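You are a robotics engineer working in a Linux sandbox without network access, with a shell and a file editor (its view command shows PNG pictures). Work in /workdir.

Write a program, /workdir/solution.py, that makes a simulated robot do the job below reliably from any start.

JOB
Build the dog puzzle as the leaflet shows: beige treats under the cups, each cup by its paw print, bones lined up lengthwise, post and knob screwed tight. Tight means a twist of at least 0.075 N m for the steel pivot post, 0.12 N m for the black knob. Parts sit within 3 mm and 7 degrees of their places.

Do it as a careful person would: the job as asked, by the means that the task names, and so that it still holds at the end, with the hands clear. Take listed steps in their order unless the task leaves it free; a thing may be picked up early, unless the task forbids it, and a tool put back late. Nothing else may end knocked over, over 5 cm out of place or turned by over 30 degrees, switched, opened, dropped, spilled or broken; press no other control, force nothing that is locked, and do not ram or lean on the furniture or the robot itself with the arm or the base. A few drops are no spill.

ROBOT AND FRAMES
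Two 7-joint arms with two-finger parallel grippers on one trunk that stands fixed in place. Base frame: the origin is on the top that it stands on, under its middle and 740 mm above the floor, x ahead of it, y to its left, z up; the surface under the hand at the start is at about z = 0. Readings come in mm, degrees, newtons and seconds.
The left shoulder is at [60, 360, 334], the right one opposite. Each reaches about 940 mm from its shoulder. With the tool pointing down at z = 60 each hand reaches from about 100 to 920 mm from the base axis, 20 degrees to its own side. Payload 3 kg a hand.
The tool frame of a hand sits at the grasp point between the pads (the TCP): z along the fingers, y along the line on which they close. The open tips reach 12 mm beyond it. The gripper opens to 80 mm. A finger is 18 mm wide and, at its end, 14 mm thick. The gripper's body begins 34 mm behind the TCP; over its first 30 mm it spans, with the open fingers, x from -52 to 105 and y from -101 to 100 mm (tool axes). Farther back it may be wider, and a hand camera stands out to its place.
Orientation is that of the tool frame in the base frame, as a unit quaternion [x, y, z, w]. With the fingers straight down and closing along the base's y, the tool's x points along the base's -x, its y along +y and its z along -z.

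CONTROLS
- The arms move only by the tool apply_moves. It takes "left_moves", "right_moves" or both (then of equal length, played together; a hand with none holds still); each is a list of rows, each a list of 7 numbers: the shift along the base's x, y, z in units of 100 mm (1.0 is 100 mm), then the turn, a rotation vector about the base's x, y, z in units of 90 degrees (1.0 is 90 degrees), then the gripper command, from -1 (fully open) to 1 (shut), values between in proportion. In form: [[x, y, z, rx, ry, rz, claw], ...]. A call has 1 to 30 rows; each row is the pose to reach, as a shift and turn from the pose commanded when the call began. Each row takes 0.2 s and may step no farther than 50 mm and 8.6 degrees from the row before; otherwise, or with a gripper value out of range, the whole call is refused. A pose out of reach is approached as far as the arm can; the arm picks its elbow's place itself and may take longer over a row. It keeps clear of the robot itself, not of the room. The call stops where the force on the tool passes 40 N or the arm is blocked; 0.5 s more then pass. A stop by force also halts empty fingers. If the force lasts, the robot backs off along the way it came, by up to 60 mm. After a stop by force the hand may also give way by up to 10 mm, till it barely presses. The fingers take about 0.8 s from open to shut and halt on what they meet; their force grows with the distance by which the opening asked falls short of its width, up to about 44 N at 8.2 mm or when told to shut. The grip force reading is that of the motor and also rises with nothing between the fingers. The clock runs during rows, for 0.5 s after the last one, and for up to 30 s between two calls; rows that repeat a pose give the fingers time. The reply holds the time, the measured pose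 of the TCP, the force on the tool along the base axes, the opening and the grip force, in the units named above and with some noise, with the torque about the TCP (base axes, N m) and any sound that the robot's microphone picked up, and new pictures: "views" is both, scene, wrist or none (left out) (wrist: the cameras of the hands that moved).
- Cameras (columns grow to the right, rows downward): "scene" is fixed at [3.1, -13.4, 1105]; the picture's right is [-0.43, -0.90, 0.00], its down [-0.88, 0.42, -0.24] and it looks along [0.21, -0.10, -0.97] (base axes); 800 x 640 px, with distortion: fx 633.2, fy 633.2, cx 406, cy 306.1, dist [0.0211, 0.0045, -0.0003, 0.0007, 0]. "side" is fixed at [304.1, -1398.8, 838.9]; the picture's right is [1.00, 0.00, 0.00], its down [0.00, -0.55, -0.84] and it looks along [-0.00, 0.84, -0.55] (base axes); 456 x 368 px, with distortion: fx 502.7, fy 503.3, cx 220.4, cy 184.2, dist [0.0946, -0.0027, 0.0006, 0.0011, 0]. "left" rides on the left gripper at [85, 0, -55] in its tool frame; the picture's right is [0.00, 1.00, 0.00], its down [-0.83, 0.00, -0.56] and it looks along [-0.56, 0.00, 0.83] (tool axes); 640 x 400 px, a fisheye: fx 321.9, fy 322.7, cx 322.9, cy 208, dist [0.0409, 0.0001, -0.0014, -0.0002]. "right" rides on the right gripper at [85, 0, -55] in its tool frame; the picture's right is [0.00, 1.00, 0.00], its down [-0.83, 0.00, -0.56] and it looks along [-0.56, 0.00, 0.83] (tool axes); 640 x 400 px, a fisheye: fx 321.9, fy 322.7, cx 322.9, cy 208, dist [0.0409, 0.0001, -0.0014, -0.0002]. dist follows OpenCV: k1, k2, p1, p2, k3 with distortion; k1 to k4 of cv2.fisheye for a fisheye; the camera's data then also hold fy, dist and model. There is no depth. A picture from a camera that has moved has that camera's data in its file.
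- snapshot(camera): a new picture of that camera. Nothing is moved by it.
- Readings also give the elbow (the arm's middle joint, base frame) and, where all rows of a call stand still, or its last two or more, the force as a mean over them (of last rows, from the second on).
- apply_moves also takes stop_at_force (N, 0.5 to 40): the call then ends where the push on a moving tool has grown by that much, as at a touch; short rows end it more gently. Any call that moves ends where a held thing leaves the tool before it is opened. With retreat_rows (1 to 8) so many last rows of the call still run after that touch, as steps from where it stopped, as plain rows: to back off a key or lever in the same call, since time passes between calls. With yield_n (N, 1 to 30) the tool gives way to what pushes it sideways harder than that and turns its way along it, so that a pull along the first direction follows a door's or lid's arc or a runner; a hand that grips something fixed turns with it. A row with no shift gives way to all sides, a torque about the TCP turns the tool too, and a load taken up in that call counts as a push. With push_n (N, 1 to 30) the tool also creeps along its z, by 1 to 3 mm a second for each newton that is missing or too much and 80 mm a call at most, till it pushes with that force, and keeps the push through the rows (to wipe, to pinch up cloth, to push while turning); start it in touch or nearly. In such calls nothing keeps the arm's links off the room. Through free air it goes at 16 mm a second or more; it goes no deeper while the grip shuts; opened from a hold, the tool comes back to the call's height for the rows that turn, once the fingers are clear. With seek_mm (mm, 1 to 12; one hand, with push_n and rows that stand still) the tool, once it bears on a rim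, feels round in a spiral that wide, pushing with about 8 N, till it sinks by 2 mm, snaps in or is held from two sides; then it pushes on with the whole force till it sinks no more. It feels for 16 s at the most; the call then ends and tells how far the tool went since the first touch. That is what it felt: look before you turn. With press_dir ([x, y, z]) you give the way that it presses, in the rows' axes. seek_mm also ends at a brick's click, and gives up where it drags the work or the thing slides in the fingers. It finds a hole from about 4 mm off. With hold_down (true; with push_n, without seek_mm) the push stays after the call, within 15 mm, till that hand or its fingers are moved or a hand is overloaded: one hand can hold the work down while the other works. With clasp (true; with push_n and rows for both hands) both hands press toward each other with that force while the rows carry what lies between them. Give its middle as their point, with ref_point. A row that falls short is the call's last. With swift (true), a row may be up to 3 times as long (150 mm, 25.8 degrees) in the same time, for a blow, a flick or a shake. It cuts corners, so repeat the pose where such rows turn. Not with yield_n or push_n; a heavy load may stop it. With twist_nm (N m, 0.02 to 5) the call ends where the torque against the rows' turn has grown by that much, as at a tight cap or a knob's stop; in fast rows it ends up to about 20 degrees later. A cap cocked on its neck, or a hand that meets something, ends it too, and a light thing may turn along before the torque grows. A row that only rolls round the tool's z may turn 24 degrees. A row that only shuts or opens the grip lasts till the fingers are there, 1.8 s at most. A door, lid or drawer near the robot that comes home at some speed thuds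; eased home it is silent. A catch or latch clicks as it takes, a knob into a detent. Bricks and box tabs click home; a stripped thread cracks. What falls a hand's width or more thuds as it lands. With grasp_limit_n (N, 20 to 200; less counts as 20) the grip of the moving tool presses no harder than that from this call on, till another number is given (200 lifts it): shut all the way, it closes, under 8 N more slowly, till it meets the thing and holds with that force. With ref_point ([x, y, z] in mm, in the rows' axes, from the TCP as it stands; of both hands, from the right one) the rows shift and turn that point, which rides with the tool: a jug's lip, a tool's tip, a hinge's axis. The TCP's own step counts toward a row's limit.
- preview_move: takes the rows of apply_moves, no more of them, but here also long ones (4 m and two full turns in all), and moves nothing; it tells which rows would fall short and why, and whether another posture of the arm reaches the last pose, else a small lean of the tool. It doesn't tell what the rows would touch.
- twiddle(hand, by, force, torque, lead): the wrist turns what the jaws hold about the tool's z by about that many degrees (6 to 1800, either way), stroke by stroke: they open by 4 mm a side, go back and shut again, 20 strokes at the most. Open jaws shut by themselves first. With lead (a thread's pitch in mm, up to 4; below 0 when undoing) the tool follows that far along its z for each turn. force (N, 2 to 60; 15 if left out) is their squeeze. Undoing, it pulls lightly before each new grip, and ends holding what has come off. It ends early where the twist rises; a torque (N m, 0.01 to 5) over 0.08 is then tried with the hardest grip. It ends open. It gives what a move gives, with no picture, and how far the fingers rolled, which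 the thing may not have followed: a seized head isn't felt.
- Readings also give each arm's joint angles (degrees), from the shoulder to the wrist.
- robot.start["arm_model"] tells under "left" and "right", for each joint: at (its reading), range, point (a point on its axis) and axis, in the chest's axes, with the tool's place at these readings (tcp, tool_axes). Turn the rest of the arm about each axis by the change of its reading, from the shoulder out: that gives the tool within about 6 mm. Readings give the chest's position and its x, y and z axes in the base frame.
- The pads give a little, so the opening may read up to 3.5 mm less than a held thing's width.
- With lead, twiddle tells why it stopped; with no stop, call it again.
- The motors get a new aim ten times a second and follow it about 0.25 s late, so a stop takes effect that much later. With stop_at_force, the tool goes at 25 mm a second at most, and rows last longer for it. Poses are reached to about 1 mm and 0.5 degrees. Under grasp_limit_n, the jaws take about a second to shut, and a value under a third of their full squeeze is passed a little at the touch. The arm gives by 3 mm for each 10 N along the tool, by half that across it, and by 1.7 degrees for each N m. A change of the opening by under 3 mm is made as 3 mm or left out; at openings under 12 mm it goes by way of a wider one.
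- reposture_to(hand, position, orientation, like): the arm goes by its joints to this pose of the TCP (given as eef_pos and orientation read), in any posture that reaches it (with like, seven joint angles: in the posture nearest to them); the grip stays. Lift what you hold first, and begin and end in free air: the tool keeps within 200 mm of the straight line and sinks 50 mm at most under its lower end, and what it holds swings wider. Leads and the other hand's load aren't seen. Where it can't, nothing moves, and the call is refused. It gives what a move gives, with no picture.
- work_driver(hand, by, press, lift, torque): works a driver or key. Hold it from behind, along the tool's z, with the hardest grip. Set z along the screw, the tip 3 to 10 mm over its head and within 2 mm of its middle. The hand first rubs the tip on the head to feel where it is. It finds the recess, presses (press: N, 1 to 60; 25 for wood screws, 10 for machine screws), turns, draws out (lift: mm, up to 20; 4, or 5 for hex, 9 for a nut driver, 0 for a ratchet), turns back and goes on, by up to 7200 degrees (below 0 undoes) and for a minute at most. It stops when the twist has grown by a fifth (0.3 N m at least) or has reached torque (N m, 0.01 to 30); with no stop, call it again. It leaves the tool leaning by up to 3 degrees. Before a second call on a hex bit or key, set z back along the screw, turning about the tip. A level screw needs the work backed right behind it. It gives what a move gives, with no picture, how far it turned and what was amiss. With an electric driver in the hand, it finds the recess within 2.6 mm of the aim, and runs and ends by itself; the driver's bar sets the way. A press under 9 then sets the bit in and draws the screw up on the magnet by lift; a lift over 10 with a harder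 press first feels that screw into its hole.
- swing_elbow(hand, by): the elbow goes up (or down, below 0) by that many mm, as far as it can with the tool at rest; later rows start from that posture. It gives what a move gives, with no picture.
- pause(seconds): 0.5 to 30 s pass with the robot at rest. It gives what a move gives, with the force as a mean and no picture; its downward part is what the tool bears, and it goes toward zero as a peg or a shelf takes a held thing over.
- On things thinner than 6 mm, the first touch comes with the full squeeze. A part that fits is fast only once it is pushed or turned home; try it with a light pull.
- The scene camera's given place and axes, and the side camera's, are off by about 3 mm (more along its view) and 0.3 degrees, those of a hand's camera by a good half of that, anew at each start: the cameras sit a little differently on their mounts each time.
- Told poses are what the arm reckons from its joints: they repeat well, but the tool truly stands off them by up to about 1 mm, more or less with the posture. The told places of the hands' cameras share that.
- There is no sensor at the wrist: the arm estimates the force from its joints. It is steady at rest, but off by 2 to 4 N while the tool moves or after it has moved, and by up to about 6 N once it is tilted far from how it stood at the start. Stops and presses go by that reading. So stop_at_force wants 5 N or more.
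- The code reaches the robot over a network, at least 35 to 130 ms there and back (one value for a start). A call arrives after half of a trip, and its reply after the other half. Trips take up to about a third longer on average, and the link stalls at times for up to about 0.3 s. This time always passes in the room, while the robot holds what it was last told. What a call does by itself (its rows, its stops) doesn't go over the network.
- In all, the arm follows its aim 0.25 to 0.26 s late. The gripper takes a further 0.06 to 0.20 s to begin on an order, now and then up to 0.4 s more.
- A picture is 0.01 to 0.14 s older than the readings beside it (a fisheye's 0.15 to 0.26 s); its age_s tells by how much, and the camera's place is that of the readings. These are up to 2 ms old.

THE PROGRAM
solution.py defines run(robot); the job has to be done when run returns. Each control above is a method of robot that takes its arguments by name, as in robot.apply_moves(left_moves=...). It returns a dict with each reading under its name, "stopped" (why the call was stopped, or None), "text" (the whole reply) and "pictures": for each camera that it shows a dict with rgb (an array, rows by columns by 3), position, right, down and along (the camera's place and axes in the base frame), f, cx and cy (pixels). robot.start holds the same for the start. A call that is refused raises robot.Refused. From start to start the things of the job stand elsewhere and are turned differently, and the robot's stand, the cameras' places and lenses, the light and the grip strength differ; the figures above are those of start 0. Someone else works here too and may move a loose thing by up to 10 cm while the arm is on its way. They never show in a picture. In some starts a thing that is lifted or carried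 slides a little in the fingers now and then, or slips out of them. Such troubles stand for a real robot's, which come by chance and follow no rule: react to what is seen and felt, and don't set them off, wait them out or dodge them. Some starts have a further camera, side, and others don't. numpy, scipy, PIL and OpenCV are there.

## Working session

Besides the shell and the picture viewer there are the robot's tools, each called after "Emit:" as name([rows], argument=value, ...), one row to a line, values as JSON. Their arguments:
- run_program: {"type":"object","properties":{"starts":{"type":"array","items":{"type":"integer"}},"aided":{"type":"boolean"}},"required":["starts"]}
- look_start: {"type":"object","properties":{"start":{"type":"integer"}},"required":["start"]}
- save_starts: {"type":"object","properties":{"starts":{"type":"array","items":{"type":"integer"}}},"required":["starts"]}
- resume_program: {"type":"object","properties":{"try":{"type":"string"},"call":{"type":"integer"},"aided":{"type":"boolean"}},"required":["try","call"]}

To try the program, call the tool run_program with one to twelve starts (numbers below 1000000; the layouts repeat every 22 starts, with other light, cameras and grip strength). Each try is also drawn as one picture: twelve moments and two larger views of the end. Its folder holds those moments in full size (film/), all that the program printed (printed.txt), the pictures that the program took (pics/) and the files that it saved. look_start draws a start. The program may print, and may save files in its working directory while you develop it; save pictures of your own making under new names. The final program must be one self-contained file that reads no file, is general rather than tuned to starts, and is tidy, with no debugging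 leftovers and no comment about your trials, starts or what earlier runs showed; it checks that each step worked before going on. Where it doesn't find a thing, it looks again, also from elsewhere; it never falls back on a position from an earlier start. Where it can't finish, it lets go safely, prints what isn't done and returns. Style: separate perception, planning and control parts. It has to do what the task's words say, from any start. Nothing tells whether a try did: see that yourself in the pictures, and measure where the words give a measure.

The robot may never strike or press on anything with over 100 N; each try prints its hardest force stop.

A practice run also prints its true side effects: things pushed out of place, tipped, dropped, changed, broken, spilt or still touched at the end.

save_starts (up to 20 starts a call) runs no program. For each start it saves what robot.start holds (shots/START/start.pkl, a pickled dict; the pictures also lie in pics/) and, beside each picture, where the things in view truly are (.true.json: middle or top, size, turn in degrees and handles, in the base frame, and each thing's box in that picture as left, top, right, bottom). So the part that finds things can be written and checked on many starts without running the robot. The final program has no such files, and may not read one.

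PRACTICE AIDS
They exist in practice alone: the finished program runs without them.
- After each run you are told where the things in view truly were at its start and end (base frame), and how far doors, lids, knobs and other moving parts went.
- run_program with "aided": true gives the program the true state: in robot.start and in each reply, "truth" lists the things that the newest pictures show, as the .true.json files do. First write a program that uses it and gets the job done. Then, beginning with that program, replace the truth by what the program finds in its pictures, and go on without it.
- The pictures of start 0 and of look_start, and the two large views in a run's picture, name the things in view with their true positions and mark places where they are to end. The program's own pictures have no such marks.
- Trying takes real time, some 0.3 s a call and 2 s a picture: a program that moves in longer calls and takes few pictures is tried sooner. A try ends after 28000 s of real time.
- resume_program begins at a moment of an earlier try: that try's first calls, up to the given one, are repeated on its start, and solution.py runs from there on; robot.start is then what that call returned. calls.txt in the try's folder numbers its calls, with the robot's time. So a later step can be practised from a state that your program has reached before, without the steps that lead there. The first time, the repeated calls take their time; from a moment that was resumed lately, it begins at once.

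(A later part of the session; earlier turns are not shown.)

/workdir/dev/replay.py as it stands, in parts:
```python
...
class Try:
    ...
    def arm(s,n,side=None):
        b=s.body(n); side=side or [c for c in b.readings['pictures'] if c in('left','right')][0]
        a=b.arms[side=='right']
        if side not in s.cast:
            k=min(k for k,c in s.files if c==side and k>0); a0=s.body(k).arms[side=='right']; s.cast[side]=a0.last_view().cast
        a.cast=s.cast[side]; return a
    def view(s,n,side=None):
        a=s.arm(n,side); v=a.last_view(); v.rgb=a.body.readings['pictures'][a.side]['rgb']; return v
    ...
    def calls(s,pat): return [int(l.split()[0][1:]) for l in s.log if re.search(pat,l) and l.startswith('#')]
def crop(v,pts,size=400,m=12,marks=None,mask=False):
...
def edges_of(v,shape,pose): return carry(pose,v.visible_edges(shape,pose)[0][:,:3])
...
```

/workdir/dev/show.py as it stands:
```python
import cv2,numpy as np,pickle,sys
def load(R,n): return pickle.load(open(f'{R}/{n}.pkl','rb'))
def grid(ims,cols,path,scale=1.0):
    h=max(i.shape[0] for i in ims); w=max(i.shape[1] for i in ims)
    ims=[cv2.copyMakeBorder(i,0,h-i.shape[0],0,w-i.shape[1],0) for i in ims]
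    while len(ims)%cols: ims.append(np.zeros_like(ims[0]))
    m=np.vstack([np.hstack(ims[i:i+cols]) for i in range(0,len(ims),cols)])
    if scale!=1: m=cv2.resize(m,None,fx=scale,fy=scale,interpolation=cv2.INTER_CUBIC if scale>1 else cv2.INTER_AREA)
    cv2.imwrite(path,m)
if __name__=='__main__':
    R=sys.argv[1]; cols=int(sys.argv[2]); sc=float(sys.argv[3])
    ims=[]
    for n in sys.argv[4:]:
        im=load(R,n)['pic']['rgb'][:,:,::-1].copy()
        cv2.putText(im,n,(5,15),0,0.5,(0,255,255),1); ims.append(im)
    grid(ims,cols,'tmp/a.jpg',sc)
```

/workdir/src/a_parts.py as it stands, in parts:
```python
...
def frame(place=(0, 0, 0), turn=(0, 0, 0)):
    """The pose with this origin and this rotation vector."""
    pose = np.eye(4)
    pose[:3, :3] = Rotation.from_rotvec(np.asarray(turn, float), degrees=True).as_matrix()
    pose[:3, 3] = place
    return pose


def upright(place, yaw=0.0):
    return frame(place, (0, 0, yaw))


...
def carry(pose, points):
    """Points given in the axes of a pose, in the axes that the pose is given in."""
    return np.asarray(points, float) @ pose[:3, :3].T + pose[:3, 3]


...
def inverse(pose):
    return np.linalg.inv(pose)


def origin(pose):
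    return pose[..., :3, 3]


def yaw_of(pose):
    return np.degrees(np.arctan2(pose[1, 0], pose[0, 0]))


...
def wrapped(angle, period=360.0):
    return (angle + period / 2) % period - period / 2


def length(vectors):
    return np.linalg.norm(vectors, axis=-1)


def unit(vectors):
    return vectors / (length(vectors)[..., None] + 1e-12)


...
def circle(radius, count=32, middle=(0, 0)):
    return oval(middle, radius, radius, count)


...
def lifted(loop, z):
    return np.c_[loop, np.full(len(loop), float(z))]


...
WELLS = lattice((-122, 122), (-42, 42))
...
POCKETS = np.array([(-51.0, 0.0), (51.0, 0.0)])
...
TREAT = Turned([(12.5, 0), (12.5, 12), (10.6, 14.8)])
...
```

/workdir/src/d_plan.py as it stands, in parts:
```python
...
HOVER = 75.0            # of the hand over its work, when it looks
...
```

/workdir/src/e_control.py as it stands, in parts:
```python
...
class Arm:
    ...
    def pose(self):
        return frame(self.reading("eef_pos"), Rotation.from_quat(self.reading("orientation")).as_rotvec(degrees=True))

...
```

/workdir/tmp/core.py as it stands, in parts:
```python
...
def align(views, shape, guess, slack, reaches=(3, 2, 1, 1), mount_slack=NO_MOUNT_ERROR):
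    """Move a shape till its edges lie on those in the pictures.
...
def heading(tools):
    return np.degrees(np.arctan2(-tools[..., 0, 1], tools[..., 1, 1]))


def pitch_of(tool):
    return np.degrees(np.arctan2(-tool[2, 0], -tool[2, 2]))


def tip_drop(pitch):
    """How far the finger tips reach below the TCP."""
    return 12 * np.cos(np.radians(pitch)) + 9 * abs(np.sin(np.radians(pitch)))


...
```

Emit:
run_program(starts=[2,3,4,5], aided=true)

```text
start 2: the program ran to its end; ended at 1045 s after 362 calls; force stops 0; side effects: none; picture: runs/023_start2/film.png
truly, at the start (base frame, mm): puzzle board middle [279.0, -247.0, 15.0], turned 91.0 degrees; beige dog treat middle [111.0, -55.0, 8.0], turned -96.0 degrees; red hiding cup middle [360.0, 124.0, 26.0], turned -100.0 degrees; beige dog treat middle [244.0, 24.0, 8.0], turned -138.0 degrees; blue hiding cup middle [168.0, 211.0, 26.0], turned -144.0 degrees; beige dog treat middle [362.0, -37.0, 8.0], turned 51.0 degrees; yellow hiding cup middle [435.0, -133.0, 26.0], turned -155.0 degrees; beige dog treat middle [240.0, 87.0, 8.0], turned 164.0 degrees; green hiding cup middle [510.0, 154.0, 26.0], turned -95.0 degrees; orange treat bone middle [193.0, -550.0, 11.0], turned 144.0 degrees; brown dog treat middle [472.0, -49.0, 8.0], turned -97.0 degrees; brown dog treat middle [389.0, 56.0, 8.0], turned 118.0 degrees; teal treat bone middle [341.0, -534.0, 11.0], turned 91.0 degrees; brown dog treat middle [414.0, -24.0, 8.0], turned 94.0 degrees; brown dog treat middle [563.0, -15.0, 8.0], turned 42.0 degrees; white cover bone middle [429.0, -485.0, 8.0], turned -91.0 degrees
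truly, at the end (base frame, mm): puzzle board middle [279.0, -247.0, 15.0], turned 91.0 degrees; beige dog treat middle [240.0, -370.0, 22.0], turned -111.0 degrees; red hiding cup middle [322.0, -369.0, 49.0], turned -102.0 degrees; beige dog treat middle [319.0, -124.0, 22.0], turned -116.0 degrees; blue hiding cup middle [238.0, -371.0, 49.0], turned -38.0 degrees; beige dog treat middle [321.0, -366.0, 22.0], turned 94.0 degrees; yellow hiding cup middle [320.0, -125.0, 49.0], turned -155.0 degrees; beige dog treat middle [233.0, -125.0, 22.0], turned -177.0 degrees; green hiding cup middle [235.0, -126.0, 49.0], turned 175.0 degrees; orange treat bone middle [278.0, -248.0, 56.0], turned -90.0 degrees; brown dog treat middle [279.0, -199.0, 57.0], turned -159.0 degrees; brown dog treat middle [280.0, -298.0, 77.0], turned 102.0 degrees; teal treat bone middle [279.0, -247.0, 76.0], turned 91.0 degrees; brown dog treat middle [280.0, -295.0, 56.0], turned 49.0 degrees; brown dog treat middle [278.0, -196.0, 78.0], turned -2.0 degrees; white cover bone middle [279.0, -248.0, 94.0], turned 90.0 degrees
the red cup isn't between the fingers

start 3: the program ran to its end; ended at 844 s after 349 calls; force stops 0; side effects: none; picture: runs/023_start3/film.png
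truly, at the start (base frame, mm): puzzle board middle [300.0, -184.0, 15.0], turned -86.0 degrees; beige dog treat middle [152.0, -88.0, 8.0], turned -67.0 degrees; red hiding cup middle [340.0, 177.0, 26.0], turned -107.0 degrees; beige dog treat middle [244.0, 110.0, 8.0], turned -151.0 degrees; blue hiding cup middle [152.0, 61.0, 26.0], turned 170.0 degrees; beige dog treat middle [247.0, 17.0, 8.0], turned -94.0 degrees; yellow hiding cup middle [497.0, -91.0, 26.0], turned -1.0 degrees; beige dog treat middle [402.0, 62.0, 8.0], turned -94.0 degrees; green hiding cup middle [374.0, 283.0, 26.0], turned 7.0 degrees; orange treat bone middle [217.0, -517.0, 11.0], turned 116.0 degrees; brown dog treat middle [426.0, 18.0, 8.0], turned -92.0 degrees; brown dog treat middle [454.0, 92.0, 8.0], turned 54.0 degrees; teal treat bone middle [337.0, -463.0, 11.0], turned -100.0 degrees; brown dog treat middle [594.0, -65.0, 8.0], turned 139.0 degrees; brown dog treat middle [554.0, 4.0, 8.0], turned -53.0 degrees; white cover bone middle [432.0, -505.0, 8.0], turned -87.0 degrees
truly, at the end (base frame, mm): puzzle board middle [300.0, -183.0, 15.0], turned -86.0 degrees; beige dog treat middle [266.0, -308.0, 22.0], turned -67.0 degrees; red hiding cup middle [249.0, -64.0, 49.0], turned -168.0 degrees; beige dog treat middle [350.0, -303.0, 22.0], turned -106.0 degrees; blue hiding cup middle [333.0, -59.0, 49.0], turned 170.0 degrees; yellow hiding cup middle [268.0, -308.0, 49.0], turned -46.0 degrees; beige dog treat middle [333.0, -60.0, 22.0], turned -124.0 degrees; green hiding cup middle [351.0, -303.0, 49.0], turned 37.0 degrees; orange treat bone middle [301.0, -183.0, 56.0], turned -86.0 degrees; brown dog treat middle [296.0, -133.0, 57.0], turned -122.0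 degrees; brown dog treat middle [296.0, -132.0, 78.0], turned -5.0 degrees; teal treat bone middle [300.0, -183.0, 77.0], turned 95.0 degrees; brown dog treat middle [305.0, -233.0, 56.0], turned 123.0 degrees; brown dog treat middle [304.0, -231.0, 77.0], turned -73.0 degrees; white cover bone middle [300.0, -183.0, 95.0], turned 94.0 degrees; grey spacer middle [300.0, -184.0, 38.0], turned -85.0 degrees

start 4: the program ran to its end; ended at 930 s after 379 calls; force stops 0; side effects: none; picture: runs/023_start4/film.png
truly, at the start (base frame, mm): puzzle board middle [257.0, 181.0, 15.0], turned 89.0 degrees; beige dog treat middle [188.0, 377.0, 8.0], turned 138.0 degrees; red hiding cup middle [318.0, 570.0, 26.0], turned -77.0 degrees; beige dog treat middle [149.0, 477.0, 8.0], turned -141.0 degrees; blue hiding cup middle [132.0, 587.0, 26.0], turned 16.0 degrees; beige dog treat middle [241.0, 419.0, 8.0], turned -47.0 degrees; yellow hiding cup middle [425.0, 359.0, 26.0], turned -111.0 degrees; beige dog treat middle [283.0, 480.0, 8.0], turned -108.0 degrees; green hiding cup middle [532.0, 568.0, 26.0], turned 165.0 degrees; orange treat bone middle [210.0, -105.0, 11.0], turned 80.0 degrees; brown dog treat middle [357.0, 391.0, 8.0], turned -80.0 degrees; brown dog treat middle [356.0, 439.0, 8.0], turned 144.0 degrees; teal treat bone middle [304.0, -137.0, 11.0], turned -98.0 degrees; brown dog treat middle [516.0, 343.0, 8.0], turned 75.0 degrees; brown dog treat middle [452.0, 542.0, 8.0], turned -93.0 degrees; white cover bone middle [434.0, -200.0, 8.0], turned -31.0 degrees
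truly, at the end (base frame, mm): puzzle board middle [257.0, 181.0, 15.0], turned 89.0 degrees; beige dog treat middle [188.0, 377.0, 8.0], turned 138.0 degrees; red hiding cup middle [297.0, 58.0, 49.0], turned 132.0 degrees; beige dog treat middle [301.0, 303.0, 22.0], turned -126.0 degrees; blue hiding cup middle [213.0, 59.0, 49.0], turned -89.0 degrees; beige dog treat middle [212.0, 59.0, 22.0], turned 31.0 degrees; yellow hiding cup middle [301.0, 302.0, 49.0], turned -81.0 degrees; beige dog treat middle [296.0, 58.0, 22.0], turned -123.0 degrees; green hiding cup middle [217.0, 303.0, 49.0], turned 180.0 degrees; orange treat bone middle [257.0, 181.0, 56.0], turned 89.0 degrees; brown dog treat middle [257.0, 131.0, 56.0], turned 69.0 degrees; brown dog treat middle [257.0, 231.0, 57.0], turned -22.0 degrees; teal treat bone middle [257.0, 180.0, 77.0], turned -91.0 degrees; brown dog treat middle [257.0, 129.0, 77.0], turned 120.0 degrees; brown dog treat middle [258.0, 231.0, 78.0], turned -167.0 degrees; white cover bone middle [257.0, 180.0, 95.0], turned 89.0 degrees
the fingers met something on their way down to the beige treat
the fingers met something on their way down to the beige treat
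the fingers met something on their way down to the beige treat
the fingers met something on their way down to the beige treat

start 5: the program ran to its end; ended at 889 s after 360 calls; force stops 0; side effects: none; picture: runs/023_start5/film.png
truly, at the start (base frame, mm): puzzle board middle [260.0, -185.0, 15.0], turned -84.0 degrees; beige dog treat middle [117.0, -33.0, 8.0], turned -7.0 degrees; red hiding cup middle [320.0, 203.0, 26.0], turned -80.0 degrees; beige dog treat middle [256.0, 107.0, 8.0], turned -122.0 degrees; blue hiding cup middle [124.0, 177.0, 26.0], turned -170.0 degrees; beige dog treat middle [247.0, 36.0, 8.0], turned -60.0 degrees; yellow hiding cup middle [436.0, -138.0, 26.0], turned 71.0 degrees; beige dog treat middle [320.0, 67.0, 8.0], turned -111.0 degrees; green hiding cup middle [478.0, 161.0, 26.0], turned -162.0 degrees; orange treat bone middle [207.0, -457.0, 11.0], turned -39.0 degrees; brown dog treat middle [355.0, 15.0, 8.0], turned -90.0 degrees; brown dog treat middle [310.0, 122.0, 8.0], turned -110.0 degrees; teal treat bone middle [334.0, -447.0, 11.0], turned -95.0 degrees; brown dog treat middle [527.0, -35.0, 8.0], turned 14.0 degrees; brown dog treat middle [481.0, 68.0, 8.0], turned -64.0 degrees; white cover bone middle [405.0, -633.0, 8.0], turned -33.0 degrees
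truly, at the end (base frame, mm): puzzle board middle [260.0, -185.0, 15.0], turned -84.0 degrees; red hiding cup middle [204.0, -69.0, 49.0], turned -81.0 degrees; beige dog treat middle [316.0, -302.0, 22.0], turned -78.0 degrees; blue hiding cup middle [288.0, -59.0, 49.0], turned -171.0 degrees; beige dog treat middle [288.0, -58.0, 22.0], turned -76.0 degrees; yellow hiding cup middle [232.0, -312.0, 49.0], turned -4.0 degrees; beige dog treat middle [232.0, -311.0, 22.0], turned 144.0 degrees; green hiding cup middle [316.0, -302.0, 49.0], turned 108.0 degrees; orange treat bone middle [260.0, -186.0, 56.0], turned 96.0 degrees; brown dog treat middle [255.0, -136.0, 57.0], turned -150.0 degrees; brown dog treat middle [253.0, -136.0, 78.0], turned -51.0 degrees; teal treat bone middle [260.0, -185.0, 77.0], turned 97.0 degrees; brown dog treat middle [266.0, -235.0, 56.0], turned 73.0 degrees; brown dog treat middle [265.0, -235.0, 77.0], turned -140.0 degrees; white cover bone middle [260.0, -186.0, 95.0], turned 96.0 degrees; grey spacer middle [259.0, -186.0, 38.0], turned -80.0 degrees
```

```bash
cd /workdir; python3 dev/sum.py 023
```

```text
== 023_start2
 0 beige tre|#37 t96 rest beige treat [-1.2 3.5 2.4] 0.00 0.65 1.00
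 1 beige tre|#49 t118 held [0.8 0.0 -0.9] [-0.1 2.1 -0.0] 0.66 0.68 22.60
 3 beige tre|#79 t165 held [1.0 0.0 -2.8] [0.1 0.5 -0.0] 0.74 0.67 22.20
 3 beige tre|#84 t172 rest beige treat [-2.7 0.5 0.6] 0.00 0.68 1.00
 4 red cup  |#85 t175 SWING [10.0 -0.0 -10.2 -0.0 -0.8 0.0 0.6] [-29.1 -18.3 -1.9 29.6 -7.1 -17.5 -25.2] 3.00
 4 red cup  |#89 t180 bottom [359.6 123.9 0.9] 0.09 0.97 [0.4 0.2 44.0]
 4 red cup  |#89 t180 PRINT the red cup isn't between the fingers
 6 yellow cu|#133 t255 base board [1.9 1.0 -0.4] 0.05 1.00 0.48
 8 post     |#172 t392 twiddle True 332.00 [278.3, -247.8, 102.3]
 8 post     |#175 t396 rest post [-1.9 -0.1 -3.2] 0.00 0.63 1.00
 9 spacer   |#189 t417 lower True 33.37 [-0.2 -0.1 33.4] [-0.8 0.2 0.6]
 9 spacer   |#190 t424    stopped: stopped in row 3 (left hand): it sank and bears again, or is held from two sides; the commanded pose is now the measured one
 9 spacer   |#190 t424 seek [-1.3 1.2 -4.0] stopped in row 3 (left hand): it sank and bears again, or is held from two sides; the commanded pose is now the measured one
 11 brown tr|#231 t492 rest brown treat [0.9 2.1 -0.8] 0.00 0.54 1.00
 14 brown tr|#278 t570 held [0.9 -0.1 -0.7] [-0.0 2.4 0.0] 0.60 0.64 22.60
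 17 collar  |#332 t660 rest collar [1.6 -1.5 -3.2] 0.00 0.75 1.00
 18 knob    |#332 t660 plan knob [511.2 -439.2 0.0] right 28.42 -150.00 (p=-24, o=0.0, s=0.0, k=0.0) [-7.2 12.8 1.7 145.4 82.2 13.4 64.8] 30.00 direct
 18 knob    |#356 t1036 twiddle True 440.00 [278.6, -246.8, 143.0]
 18 knob    |#362 t1045 END real 1220.20 cpu 69.40
== 023_start3
 3 beige tre|#79 t157 held [1.2 0.1 -2.4] [-0.0 0.5 -0.0] 0.80 0.69 22.20
 5 blue cup |#111 t208 SWING [8.4 -0.1 -8.6 -0.0 -0.8 0.1 0.6] [-25.9 -7.0 -3.7 4.1 0.6 3.1 -30.2] 1.80
 8 post     |#169 t384 twiddle True 381.00 [300.2, -183.1, 103.9]
 8 post     |#172 t388 rest post [-2.1 0.7 -6.2] 0.00 0.71 1.00
 17 collar  |#325 t639 rest collar [-0.6 -1.7 -3.7] 0.00 0.83 1.00
 18 knob    |#344 t836 twiddle True 674.00 [300.6, -183.2, 135.9]
 18 knob    |#349 t844 END real 1015.64 cpu 68.12
== 023_start4
 0 beige tre|#37 t101 rest beige treat [-2.4 0.0 3.0] 0.00 0.65 1.00
 2 beige tre|#55 t134 plan beige treat [149.0 476.6 0.0] left 46.89 -105.00 (p=13, o=-6, s=np.float64(0.0), k=0.0) [-16.0 11.2 -51.0 162.4 -155.5 -25.6 -15.9] -90.00 direct
 3 beige tre|#74 t170 plan beige treat [188.1 375.8 0.0] right 37.18 -165.00 (p=25, o=-9, s=np.float64(24.0), k=0.0) [73.7 59.1 -0.3 60.9 22.2 74.9 -130.2] -150.00 direct
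 3 beige tre|#82 t191 PRINT the fingers met something on their way down to the beige treat
 3 beige tre|#85 t195 plan beige treat [187.5 376.8 0.0] right 33.17 -165.00 (p=25, o=-9, s=np.float64(24.0), k=0.0) [73.7 59.3 -0.3 60.5 22.2 75.1 -130.1] -150.00 direct
 3 beige tre|#90 t206 PRINT the fingers met something on their way down to the beige treat
 3 beige tre|#93 t210 plan beige treat [187.6 376.6 0.0] right 33.23 -165.00 (p=25, o=-9, s=np.float64(24.0), k=0.0) [73.7 59.3 -0.3 60.5 22.2 75.0 -130.1] -150.00 direct
 3 beige tre|#98 t222 PRINT the fingers met something on their way down to the beige treat
 3 beige tre|#101 t226 plan beige treat [187.7 376.7 0.0] right 33.32 -165.00 (p=25, o=-9, s=np.float64(24.0), k=0.0) [73.7 59.3 -0.3 60.5 22.2 75.0 -130.1] -150.00 direct
 3 beige tre|#106 t236 PRINT the fingers met something on their way down to the beige treat
 3 beige tre|#109 t240 FAILED the beige treat is not fitted
 5 blue cup |#137 t290 SWING [-28.2 0.0 28.2 0.1 -0.3 -0.1 0.3] [62.7 5.1 1.0 -9.2 7.6 4.0 5.8] 2.70
 8 post     |#195 t389 lower True 7.78 [-0.4 0.3 7.8] [0.0 -1.7 0.4]
 8 post     |#196 t394    stopped: stopped in row 3 (right hand): it sank and bears again, or is held from two sides; the commanded pose is now the measured one
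 8 post     |#196 t394 seek [-0.9 1.7 -0.0] stopped in row 3 (right hand): it sank and bears again, or is held from two sides; the commanded pose is now the measured one
 8 post     |#201 t485 twiddle True 352.00 [256.7, 180.8, 104.4]
 8 post     |#204 t488 rest post [1.9 1.7 -5.3] 0.00 0.62 1.00
 10 orange b|#232 t531 held [-0.4 -0.4 -4.9] [0.1 -0.1 0.4] 0.94 0.58 33.80
 12 brown tr|#263 t582 REFUSED reposture_to it found no way there; nothing moved
 12 brown tr|#265 t584 REFUSED reposture_to it found no way there; nothing moved
 14 brown tr|#301 t646 held [0.6 0.2 -0.6] [0.0 2.4 -0.0] 0.67 0.67 22.60
 18 knob    |#373 t922 twiddle True 701.00 [256.3, 181.4, 135.7]
 18 knob    |#379 t930 END real 1142.93 cpu 107.56
== 023_start5
 0 beige tre|#21 t69 SWING [-9.0 -0.1 8.9 0.1 -0.7 -0.3 0.4] [38.2 29.3 -4.3 -5.8 26.5 -2.9 -3.2] 24.80
 0 beige tre|#30 t82 held [0.3 0.0 0.1] [-0.0 2.1 0.0] 0.69 0.64 21.30
 5 blue cup |#104 t206 seen [122.8 178.0 0.0] 0.80 6.83 False
 8 post     |#169 t385 twiddle True 349.00 [260.1, -184.3, 102.8]
 8 post     |#172 t389 rest post [-0.2 -1.7 -5.4] 0.00 0.66 1.00
 13 teal bon|#257 t531 REFUSED reposture_to it found no way there; nothing moved
 13 teal bon|#259 t532 REFUSED reposture_to it found no way there; nothing moved
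 17 collar  |#334 t662 rest collar [0.7 -1.3 -3.1] -0.00 0.88 1.00
 18 knob    |#354 t881 twiddle True 71.00 [259.5, -184.7, 136.1]
 18 knob    |#360 t889 END real 1043.34 cpu 77.33
```

```bash
cd /workdir && sed -n '/STEP 18/,$p' runs/023_start2/log.txt | cut -c1-250; sed -n '/STEP 18/,$p' runs/023_start3/log.txt | cut -c1-200; python3 - <<'E'
import sys; sys.path.insert(0,'dev')
from replay import *
T=Try('023_start4')
for n in range(78,84):
    name,kw,rep=T.rec[n]
    if isinstance(rep,dict) and 'right_eef_pos' in rep: print(n,name,np.round(rep['right_eef_pos'],1),np.round(rep.get('right_joint angles',[]),1),rep.get('stopped'),rep['right_wrist_force'],rep['right_torque'])
E
```

```text
#332 t660 STEP 18 knob
#332 t660 plan knob [511.2 -439.2 0.0] right 28.42 -150.00 Grip(width=33, pitch=-24, offset=0.0, side=0.0, skew=0.0) [-7.2 12.8 1.7 145.4 82.2 13.4 64.8] 30.00 direct
#338 t674 seen [511.6 -439.5 0.0] 0.72 0.53 False
#341 t679 bottom [511.9 -439.7 0.1] 0.77 1.00 [-6.9 -0.0 16.7]
#342 t680 grip 33.10 24.90
#347 t688 held [0.5 -0.0 0.3] [-0.0 -0.3 0.0] 0.91 0.81 33.10
#347 t688 base board [-0.1 0.1 -0.0] 0.12 0.97 0.51
#349 t691 lower True 1.08 [0.1 -0.0 1.1] [-0.7 0.2 0.5]
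#352 t763 twiddle False 588.00 None [278.5 -246.6 143.1] -135.21 [-28.0 -83.5 82.8 173.8 79.2 86.6 113.7]
#353 t829 twiddle False 376.00 None [278.8 -246.5 142.7] -134.99 [-28.5 -79.5 81.4 173.7 77.8 83.7 113.1]
#354 t895 twiddle False 359.00 None [279.6 -246.6 143.4] -143.29 [-30.9 -98.6 86.6 173.0 85.1 102.0 118.9]
#355 t960 twiddle False 358.00 None [280.6 -248.1 143.9] -144.30 [-32.4 -98.2 86.0 173.0 85.2 102.6 118.7]
#356 t1036 twiddle True 440.00 the twist at the wrist rose to the torque asked for [278.6 -246.8 143.0] -55.27 [-28.5 -76.7 80.0 174.0 77.1 81.6 33.2]
#359 t1040 rest knob [0.2 0.5 0.6] 0.00 0.83 1.00
#362 t1045 END real 1220.20 cpu 69.40
#325 t639 STEP 18 knob
#325 t639 plan knob [475.4 -389.2 0.0] right 16.76 -45.00 Grip(width=33, pitch=-8, offset=0.0, side=0.0, skew=0.0) [0.1 9.2 -4.5 148.8 12.4 28.7 29.5] 30.00 direct
#329 t649 seen [475.6 -389.0 0.0] 0.64 0.31 False
#332 t653 bottom [475.6 -389.2 -0.5] 0.90 1.00 [-2.6 -0.2 17.7]
#333 t654 grip 33.00 40.30
#337 t660 held [-0.6 -0.5 -0.1] [0.0 -0.7 -0.0] 0.94 0.79 33.00
#337 t660 base board [0.4 -0.5 0.3] 0.07 0.98 0.50
#339 t663 lower True 0.11 [-0.1 -0.1 0.1] [0.6 0.8 2.1]
#342 t719 twiddle False 720.00 None [300.6 -183.5 140.8] 29.55 [9.5 -22.4 35.4 173.1 26.7 28.3 -10.7]
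#343 t773 twiddle False 720.00 None [300.2 -183.0 138.6] 29.07 [10.7 -21.4 33.9 173.3 25.5 27.4 -9.4]
#344 t836 twiddle True 674.00 the twist at the wrist rose to the torque asked for [300.6 -183.2 135.9] 26.96 [19.2 -19.2 22.6 173.7 16.6 25.6 -1.6]
#347 t840 rest knob [-0.8 -0.3 0.1] 0.00 0.92 1.00
#349 t844 END real 1015.64 cpu 68.12
78 reposture_to [202.7 354.2  93.8] [  71.6   59.2    3.2   60.7   19.    74.8 -128.9] None [1.0, -0.9, 0.7] [0.09, 0.28, 0.0]
79 apply_moves [202.9 353.9  93.7] [  71.6   59.2    3.2   60.8   19.    74.7 -128.8] None [1.2, -0.6, 0.4] [0.07, 0.34, 0.08]
81 apply_moves [201.8 355.9  37.9] [  71.4   65.1    4.1   58.5   18.4   70.6 -129.9] None [0.0, -0.8, 0.7] [0.15, 0.1, 0.04]
82 apply_moves [202.7 356.3  33.5] [  71.3   65.9    4.3   57.7   18.1   70.7 -129.8] stopped in row 4 (right hand): the force on the tool changed by as much as was asked; the commanded pose now lies on the row's line, as far along as the tool got [-0.1, -1.9, 1.9] [0.14, -0.05, -0.02]
83 apply_moves [202.7 356.3  33.5] [  71.2   65.9    4.3   57.8   18.2   70.6 -129.9] None [0.1, -1.7, 1.7] [0.13, -0.04, -0.03]
```

View /workdir/runs/023_start2/film.png

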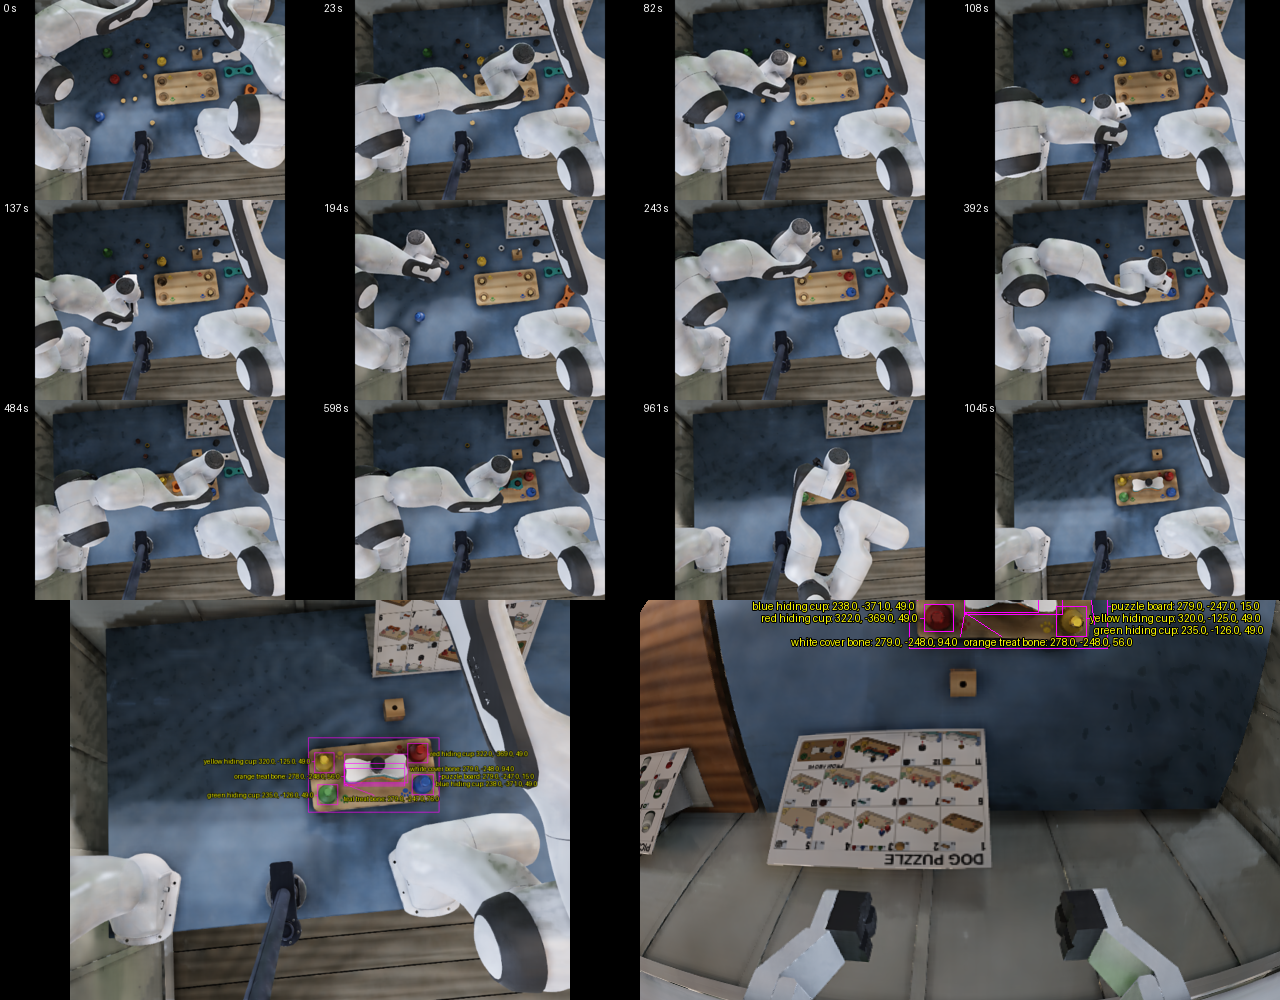

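```bash
cd /workdir && cat > dev/acc.py <<'E'
"""True offsets of fitted parts at the end of aided tries."""
import sys,glob; sys.path.insert(0,'dev')
from replay import *
for R in sys.argv[1:]:
  for d in sorted(glob.glob(f'/workdir/runs/{R}*')):
    rec=pickle.load(open(d+'/rec.pkl','rb')); last={}
    fr=[r['truth'] for _,_,r in rec if isinstance(r,dict) and r.get('truth')]
    if not fr: continue
    out={}
    for tr in fr:
        g=lambda n:[t for t in tr if n in t['name']]
        P=lambda t:upright(t['centre'],t['yaw'])
        for t in tr:
            c=np.array(t['centre']); n=t['name']
            if c[2]<18 or not g('board'): continue
            B=P(g('board')[0]); l=carry(inverse(B),c)[:2]
            if 'beige' in n and c[2]<35 or 'cup' in n and 40<c[2]<60:
                k=length(WELLS-l).argmin()
                if length(WELLS[k]-l)<12: out[n[:3] if 'beige' in n else 'cup',k]=(length(WELLS[k]-l),c[2],t.get('tilt',0))
            elif 'brown' in n and 50<c[2]<85:
                bn='orange' if c[2]<67 else 'teal'
                if g(bn) and length(carry(inverse(B),g(bn)[0]['centre'])[:2])<8:
                    l2=carry(inverse(P(g(bn)[0])),c)[:2]; k=length(POCKETS-l2).argmin()
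                    if length(POCKETS[k]-l2)<10: out['bro',bn[0]+str(int(l[0]>0))]=(length(POCKETS[k]-l2),c[2],t.get('tilt',0))
            elif 'bone' in n and length(l)<8 and c[2]<100: out['bon',n[0]]=(length(l),c[2],wrapped(t['yaw']-yaw_of(B),180))
    print(os.path.basename(d),' | '.join(k0+' '+' '.join(f'{v[0]:.1f}'+(f'/{v[2]:.0f}' if abs(v[2])>1.5 else '') for k,v in sorted(out.items(),key=str) if k[0]==k0) for k0 in('bei','cup','bro','bon')))
E
python3 dev/acc.py 023 017; python3 - <<'E'
import pickle
rec=pickle.load(open('/workdir/runs/023_start3/rec.pkl','rb'))
fr=[r['truth'] for _,_,r in rec if isinstance(r,dict) and r.get('truth')]
print({t['name'] for f in fr for t in f}); print(fr[-1][:3])
E
```

```text
023_start2 bei 3.1 0.9 0.3 2.0 | cup 1.4 1.7 1.3 0.3 | bro 4.5 2.2 0.1 0.1 | bon 1.4 0.0 1.0
023_start3 bei 1.9 1.7 0.7 1.3 | cup 0.6 0.7 1.4 1.4 | bro 1.7 1.0 0.5 2.8 | bon 1.0 0.0 0.0
023_start4 bei 0.9 1.2 0.8 | cup 0.3 0.8 0.3 0.7 | bro 1.3 1.3 0.9 0.1 | bon 0.0 1.0 1.0
023_start5 bei 1.5 1.6 1.1 1.5 | cup 1.8 1.1 1.6 1.5 | bro 0.8 1.8 1.8 1.4 | bon 1.0 0.0 1.0
017_start10 bei 2.2 1.4 1.0 1.0 | cup 1.0 0.0 1.0 0.0 | bro 0.0 0.0 2.0 2.0 | bon 1.0 1.0 0.0
{'yellow hiding cup', 'white cover bone', 'green hiding cup', 'teal treat bone', 'brown dog treat', 'blue hiding cup', 'puzzle board', 'orange treat bone', 'beige dog treat', 'red hiding cup'}
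[{'name': 'puzzle board', 'centre': [300.0, -183.0, 15.0], 'size': [324.0, 164.0, 30.0], 'yaw': -86.0, 'tilt': 0, 'foot_top_z': [0.0, 30.0]}, {'name': 'beige dog treat', 'centre': [266.0, -308.0, 22.0], 'size': [25.0, 25.0, 15.0], 'yaw': -67.0, 'tilt': 0, 'foot_top_z': [14.0, 29.0]}, {'name': 'red hiding cup', 'centre': [249.0, -64.0, 49.0], 'size': [50.0, 50.0, 51.0], 'yaw': -168.0, 'tilt': 0, 'foot_top_z': [23.0, 74.0]}]
```

```bash
cd /workdir && python3 -c "
import json;d=json.load(open('shots/2/pics/'+sorted(__import__('os').listdir('shots/2/pics'))[2]));print(d.keys())"; ls shots/2/pics; grep -h "rest brown\|rest beige" runs/023*/log.txt | cut -d' ' -f1,4- | paste - - - -; cat > /tmp/d5.py <<'E'
import sys; sys.path.insert(0,'dev')
from replay import *
ims=[]
for R in ('023_start2','023_start3','023_start5'):
    T=Try(R)
    for n in T.calls('rest brown'):
        v=T.view(n); a=T.arm(n); p=origin(a.pose)
        z=p[2]-HOVER-12-1.5
        ims.append(crop(v,lifted(circle(26,8,p[:2]),z),300,4))
grid(ims,4,'tmp/a.jpg')
E
python3 /tmp/d5.py
```

```text
dict_keys(['time_s', 'things'])
000_left.json
000_left.png
000_left.true.json
000_right.json
000_right.png
000_right.true.json
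000_scene.json
000_scene.png
000_scene.true.json
000_side.json
000_side.png
000_side.true.json
#37 beige treat [-1.2 3.5 2.4] 0.00 0.65 1.00	#54 beige treat [1.1 -0.0 -0.1] 0.00 0.77 1.00	#69 beige treat [-0.7 1.6 0.3] 0.00 0.74 1.00	#84 beige treat [-2.7 0.5 0.6] 0.00 0.68 1.00
#231 brown treat [0.9 2.1 -0.8] 0.00 0.54 1.00	#247 brown treat [0.7 -1.6 -0.6] 0.00 0.63 1.00	#283 brown treat [0.9 1.2 1.7] 0.00 0.63 1.00	#298 brown treat [1.0 1.9 1.9] 0.00 0.66 1.00
#35 beige treat [-0.5 -1.7 -0.1] 0.00 0.69 1.00	#50 beige treat [-0.3 -1.2 -1.3] -0.00 0.71 1.00	#69 beige treat [-1.3 0.4 -0.1] 0.00 0.65 1.00	#84 beige treat [-1.7 -1.2 2.0] 0.00 0.69 1.00
#223 brown treat [-0.5 -0.5 -2.1] 0.00 0.62 1.00	#241 brown treat [1.0 1.4 0.9] 0.00 0.65 1.00	#275 brown treat [-0.9 1.3 0.6] 0.00 0.66 1.00	#290 brown treat [-1.3 2.0 1.1] 0.00 0.61 1.00
#37 beige treat [-2.4 0.0 3.0] 0.00 0.65 1.00	#55 beige treat [-1.4 -1.1 2.7] 0.00 0.71 1.00	#74 beige treat [0.2 1.2 0.1] 0.00 0.72 1.00	#253 brown treat [0.8 0.7 -0.1] 0.00 0.65 1.00
#274 brown treat [-0.9 -0.8 -0.7] 0.00 0.64 1.00	#306 brown treat [0.6 -0.4 0.3] 0.00 0.69 1.00	#323 brown treat [-0.4 -0.8 0.3] 0.00 0.77 1.00	#35 beige treat [-1.6 -1.1 -2.8] 0.00 0.79 1.00
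#50 beige treat [0.9 1.9 1.9] 0.00 0.72 1.00	#68 beige treat [-1.3 0.6 -2.1] 0.00 0.82 1.00	#84 beige treat [0.6 0.2 -0.7] 0.00 0.79 1.00	#228 brown treat [-0.2 -1.7 0.5] 0.00 0.65 1.00
#245 brown treat [0.4 1.3 -0.2] 0.00 0.72 1.00	#285 brown treat [-1.5 -1.3 1.2] 0.00 0.72 1.00	#300 brown treat [-1.5 0.9 0.7] 0.00 0.74 1.00	
```

View /workdir/tmp/a.jpg

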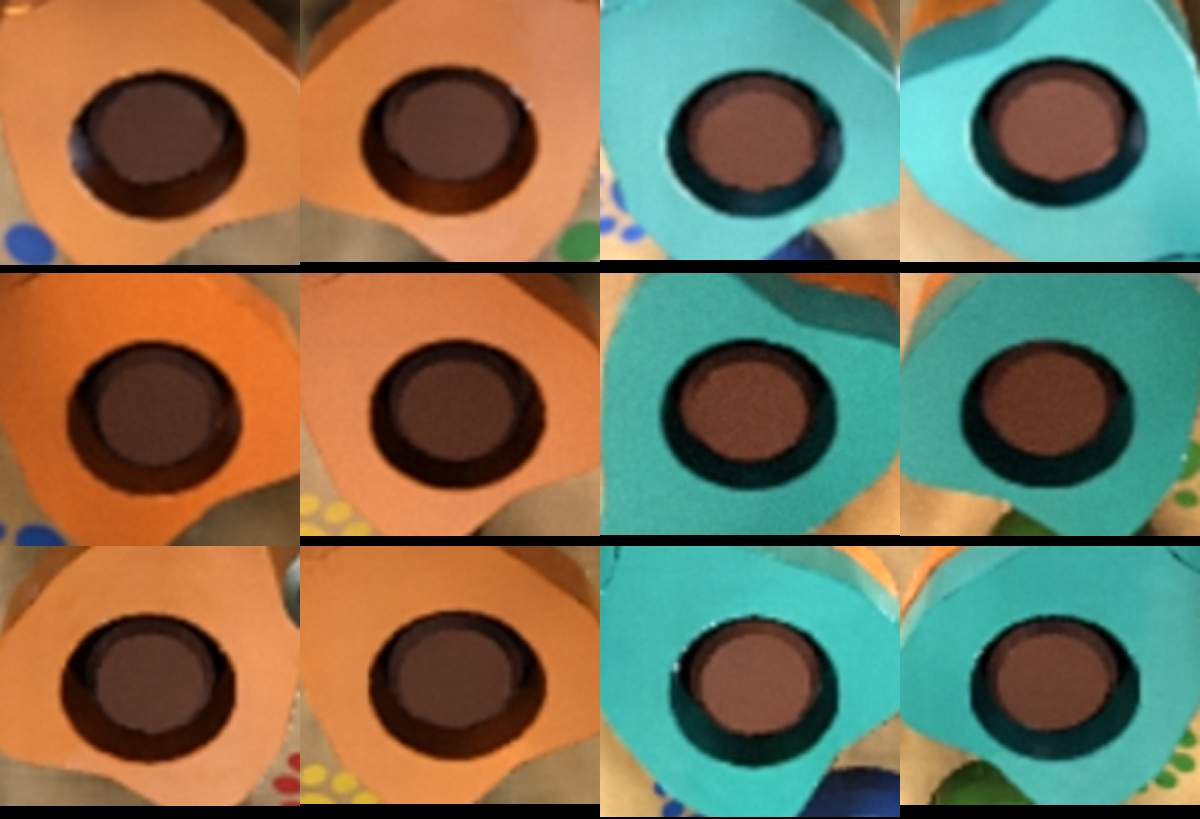

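```bash
cd /workdir && cat > dev/bias.py <<'E'
import sys; sys.path.insert(0,'dev')
from replay import *
rows=[]
for R in sys.argv[1:]:
  for d in sorted(glob.glob(f'runs/{R}*')):
    T=Try(os.path.basename(d))
    for l in T.log:
        m=re.match(r'#(\d+) t\d+ rest (beige|brown|\w+ cup)',l)
        if not m: continue
        n=int(m[1]); a=T.arm(n); rel=T.rec[n-2][2]; p=np.array(rel[a.side+'_eef_pos']); h=heading(a.pose); tr=T.rec[n][2]['truth']
        nm=m[2].split()[0]; c=min((t for t in tr if nm in t['name'] and t['centre'][2]>18),key=lambda t:length(np.array(t['centre'])-p))
        if nm=='brown':
            b=[t for t in tr if ('orange' if p[2]<90 else 'teal') in t['name']][0]; S=POCKETS
        else: b=[t for t in tr if 'board' in t['name']][0]; S=WELLS
        P=carry(upright(b['centre'],b['yaw']),lifted(S,0)); w=P[length(P[:,:2]-p[:2]).argmin()]
        hold=[x for x in T.log if re.match(r'#(\d+) t\d+ held',x) and int(x.split()[0][1:])<n][-1]
        R_=upright((0,0,0),-h)[:2,:2]; e=R_@(np.array(c['centre'])-w)[:2]; t=R_@(p-w)[:2]; inward=unit(R_@(np.array(b['centre'])-w)[:2])
        rows.append((nm[:2] if 'cup' not in m[2] else 'cu',pitch_of(a.pose),*e,*t,e@inward))
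for k in ('be','br','cu'):
    A=np.array([r[1:] for r in rows if r[0]==k]); print(k,len(A),'mean',A.mean(0),'sd',A.std(0)); 
    if k!='cu': print(A[np.argsort(A[:,0])].T.round(1))
E
python3 dev/bias.py 023 017
```

```text
be 19 mean [-2.58 -1.13  0.12 -1.37 -0.05  0.06] sd [15.81  0.73  0.73  1.55  0.76  1.12]
[[-38.  -31.1 -24.7 -15.4  -7.8  -7.4  -6.1   0.6   0.6   0.8   0.8   1.    1.    1.2   1.6  12.8  17.3  17.8  26. ]
 [ -1.   -0.6  -1.2  -1.   -2.   -1.8  -0.8   0.3  -0.7  -1.2  -2.2  -1.   -2.5  -2.   -0.9  -0.8  -1.7  -0.9   0.3]
 [ -0.3   0.9   0.1  -0.9  -0.3   0.6   0.5   1.1  -0.7   1.2   0.5  -0.3  -0.5  -0.3  -0.9  -0.1   1.8   0.3  -0.4]
 [ -0.6  -0.5  -0.7  -0.9  -1.2  -3.   -0.9   0.4  -0.   -1.5  -0.3  -1.4  -1.4  -2.9  -1.4  -6.9  -2.1  -0.4  -0.3]
 [ -0.3   0.6  -0.2  -0.5  -0.5   0.4  -0.4   1.4  -0.1   0.7   0.3   0.1  -0.9  -0.4  -2.   -0.3   1.4   0.2  -0.4]
 [ -0.3   0.9  -1.   -1.   -1.3   1.4   0.5  -0.6  -0.9   1.7   1.6   0.9   2.5   0.2  -1.2  -0.7  -1.1  -0.   -0.3]]
br 20 mean [-1.54 -1.33 -0.14 -1.18 -0.05  0.8 ] sd [13.11  0.78  0.64  0.84  0.48  1.12]
[[-44.9 -23.9  -7.2  -7.    0.1   0.3   0.9   0.9   1.    1.1   1.2   1.3   1.3   1.6   1.8   1.9   1.9   2.4   8.1  26.5]
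 [ -0.4  -1.2  -1.5  -1.7  -0.5  -1.7   0.   -1.9  -0.4  -2.2  -1.8  -2.3  -2.   -3.1  -0.8  -1.   -1.7  -0.9  -1.2  -0.2]
 [ -0.9   0.6   0.8   0.8   0.9  -1.    0.   -0.5  -0.4   0.1  -0.3  -0.4  -1.1  -0.6  -0.6  -0.1   0.6  -0.4   0.6  -0.9]
 [ -1.2  -0.9  -2.3  -0.9   0.5  -0.9  -0.2  -2.   -0.7  -1.   -1.7  -1.3  -2.4  -2.9  -0.7  -1.   -1.5  -1.    0.4  -2. ]
 [ -0.5   0.4   0.4   0.9   0.6  -0.2  -0.1  -0.2  -0.    0.1   0.5  -0.2  -0.4  -0.4  -0.9  -0.2   0.1  -0.7   0.6  -0.8]
 [  1.    1.    0.8   0.4  -0.   -2.    0.    2.   -0.2   2.    1.6   1.9   0.9   3.   -1.    0.8   1.7   1.    1.    0. ]]
cu 20 mean [-7.27 -0.15 -0.22 -0.24 -0.27 -0.33] sd [17.46  0.94  0.78  0.96  0.67  0.65]
```

```bash
cd /workdir && python3 - <<'E'
import re,glob,numpy as np
np.set_printoptions(precision=2,suppress=True,linewidth=190)
S={}
for f in glob.glob('runs/023*/log.txt')+glob.glob('runs/017*/log.txt'):
    for l in open(f):
        w=l.split()
        if len(w)<3: continue
        if w[2]=='STEP': k=w[-1] if w[-1] in('cup','bone') else w[4]
        v=[float(x) for x in re.findall(r'-?\d+\.\d+',l)]
        if w[2]=='held': S.setdefault(('held',k),[]).append(v[:7])
        if w[2]=='bottom' and v[3]>.4: S.setdefault(('bottom',k),[]).append(v[2:4])
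for k,v in sorted(S.items()): print(k,len(v),np.median(v,0),'sd',np.std(v,0))
E
cat > /tmp/d6.py <<'E'
import sys; sys.path.insert(0,'dev')
from replay import *
ims=[]
for R in ('023_start2','023_start3','023_start5','023_start4'):
    T=Try(R); hs=T.calls(' held ')
    for n in (hs[1],hs[-5]):
        v=T.view(n); a=T.arm(n); p=origin(a.pose)
        l=[x for x in T.log if x.startswith(f'#{n} ') and ' held ' in x][0]
        pitch=pitch_of(a.pose); g=a.pose@frame((0,0,0),(0,pitch,0))@frame((0,0,tip_drop(pitch)+4),(0,180,0))
        f=align([v],TREAT,g,(.6,.3,2.5,.3,1,0))
        ims.append(crop(v,carry(g,TREAT.skin),380,8,[edges_of(v,TREAT,f.pose)]))
grid(ims,4,'tmp/a.jpg')
E
python3 /tmp/d6.py
```

```text
('bottom', 'beige') 19 [0.   0.82] sd [0.38 0.05]
('bottom', 'bone') 15 [0.  0.9] sd [0.32 0.04]
('bottom', 'brown') 20 [-0.4   0.78] sd [0.29 0.07]
('bottom', 'collar') 5 [0.2  0.86] sd [0.16 0.05]
('bottom', 'cup') 20 [-0.5   0.85] sd [0.32 0.05]
('bottom', 'knob') 4 [0.15 0.88] sd [0.34 0.05]
('bottom', 'post') 5 [4.2  0.65] sd [0.35 0.09]
('bottom', 'spacer') 5 [0.3  0.88] sd [0.37 0.05]
('held', 'beige') 19 [ 0.6   0.   -0.9   0.    0.7   0.    0.68] sd [0.28 0.14 0.8  0.04 0.75 0.   0.09]
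('held', 'bone') 15 [-0.1   0.    0.4   0.   -0.4   0.    0.91] sd [0.71 0.23 1.37 0.07 0.47 0.24 0.06]
('held', 'brown') 20 [ 0.65  0.   -0.75  0.    1.05  0.    0.6 ] sd [0.21 0.14 0.39 0.02 0.59 0.   0.1 ]
('held', 'collar') 5 [ 0.8  0.1 -0.1  0.  -0.4  0.   0.9] sd [0.13 0.17 0.2  0.06 0.61 0.   0.06]
('held', 'cup') 20 [ 0.3   0.   -0.3   0.    0.    0.    0.81] sd [0.35 0.23 0.48 0.11 0.39 0.   0.06]
('held', 'knob') 4 [ 0.3  -0.05 -0.15  0.   -0.4   0.    0.9 ] sd [0.5  0.39 0.36 0.15 0.37 0.   0.03]
('held', 'post') 5 [ 1.2 -0.1  0.7 -0.1 -1.   0.   0.8] sd [0.14 0.08 0.42 0.18 0.1  0.   0.02]
('held', 'spacer') 5 [ 0.4   0.   -0.2   0.   -0.8   0.    0.88] sd [0.33 0.41 0.33 0.07 0.15 0.   0.08]
```

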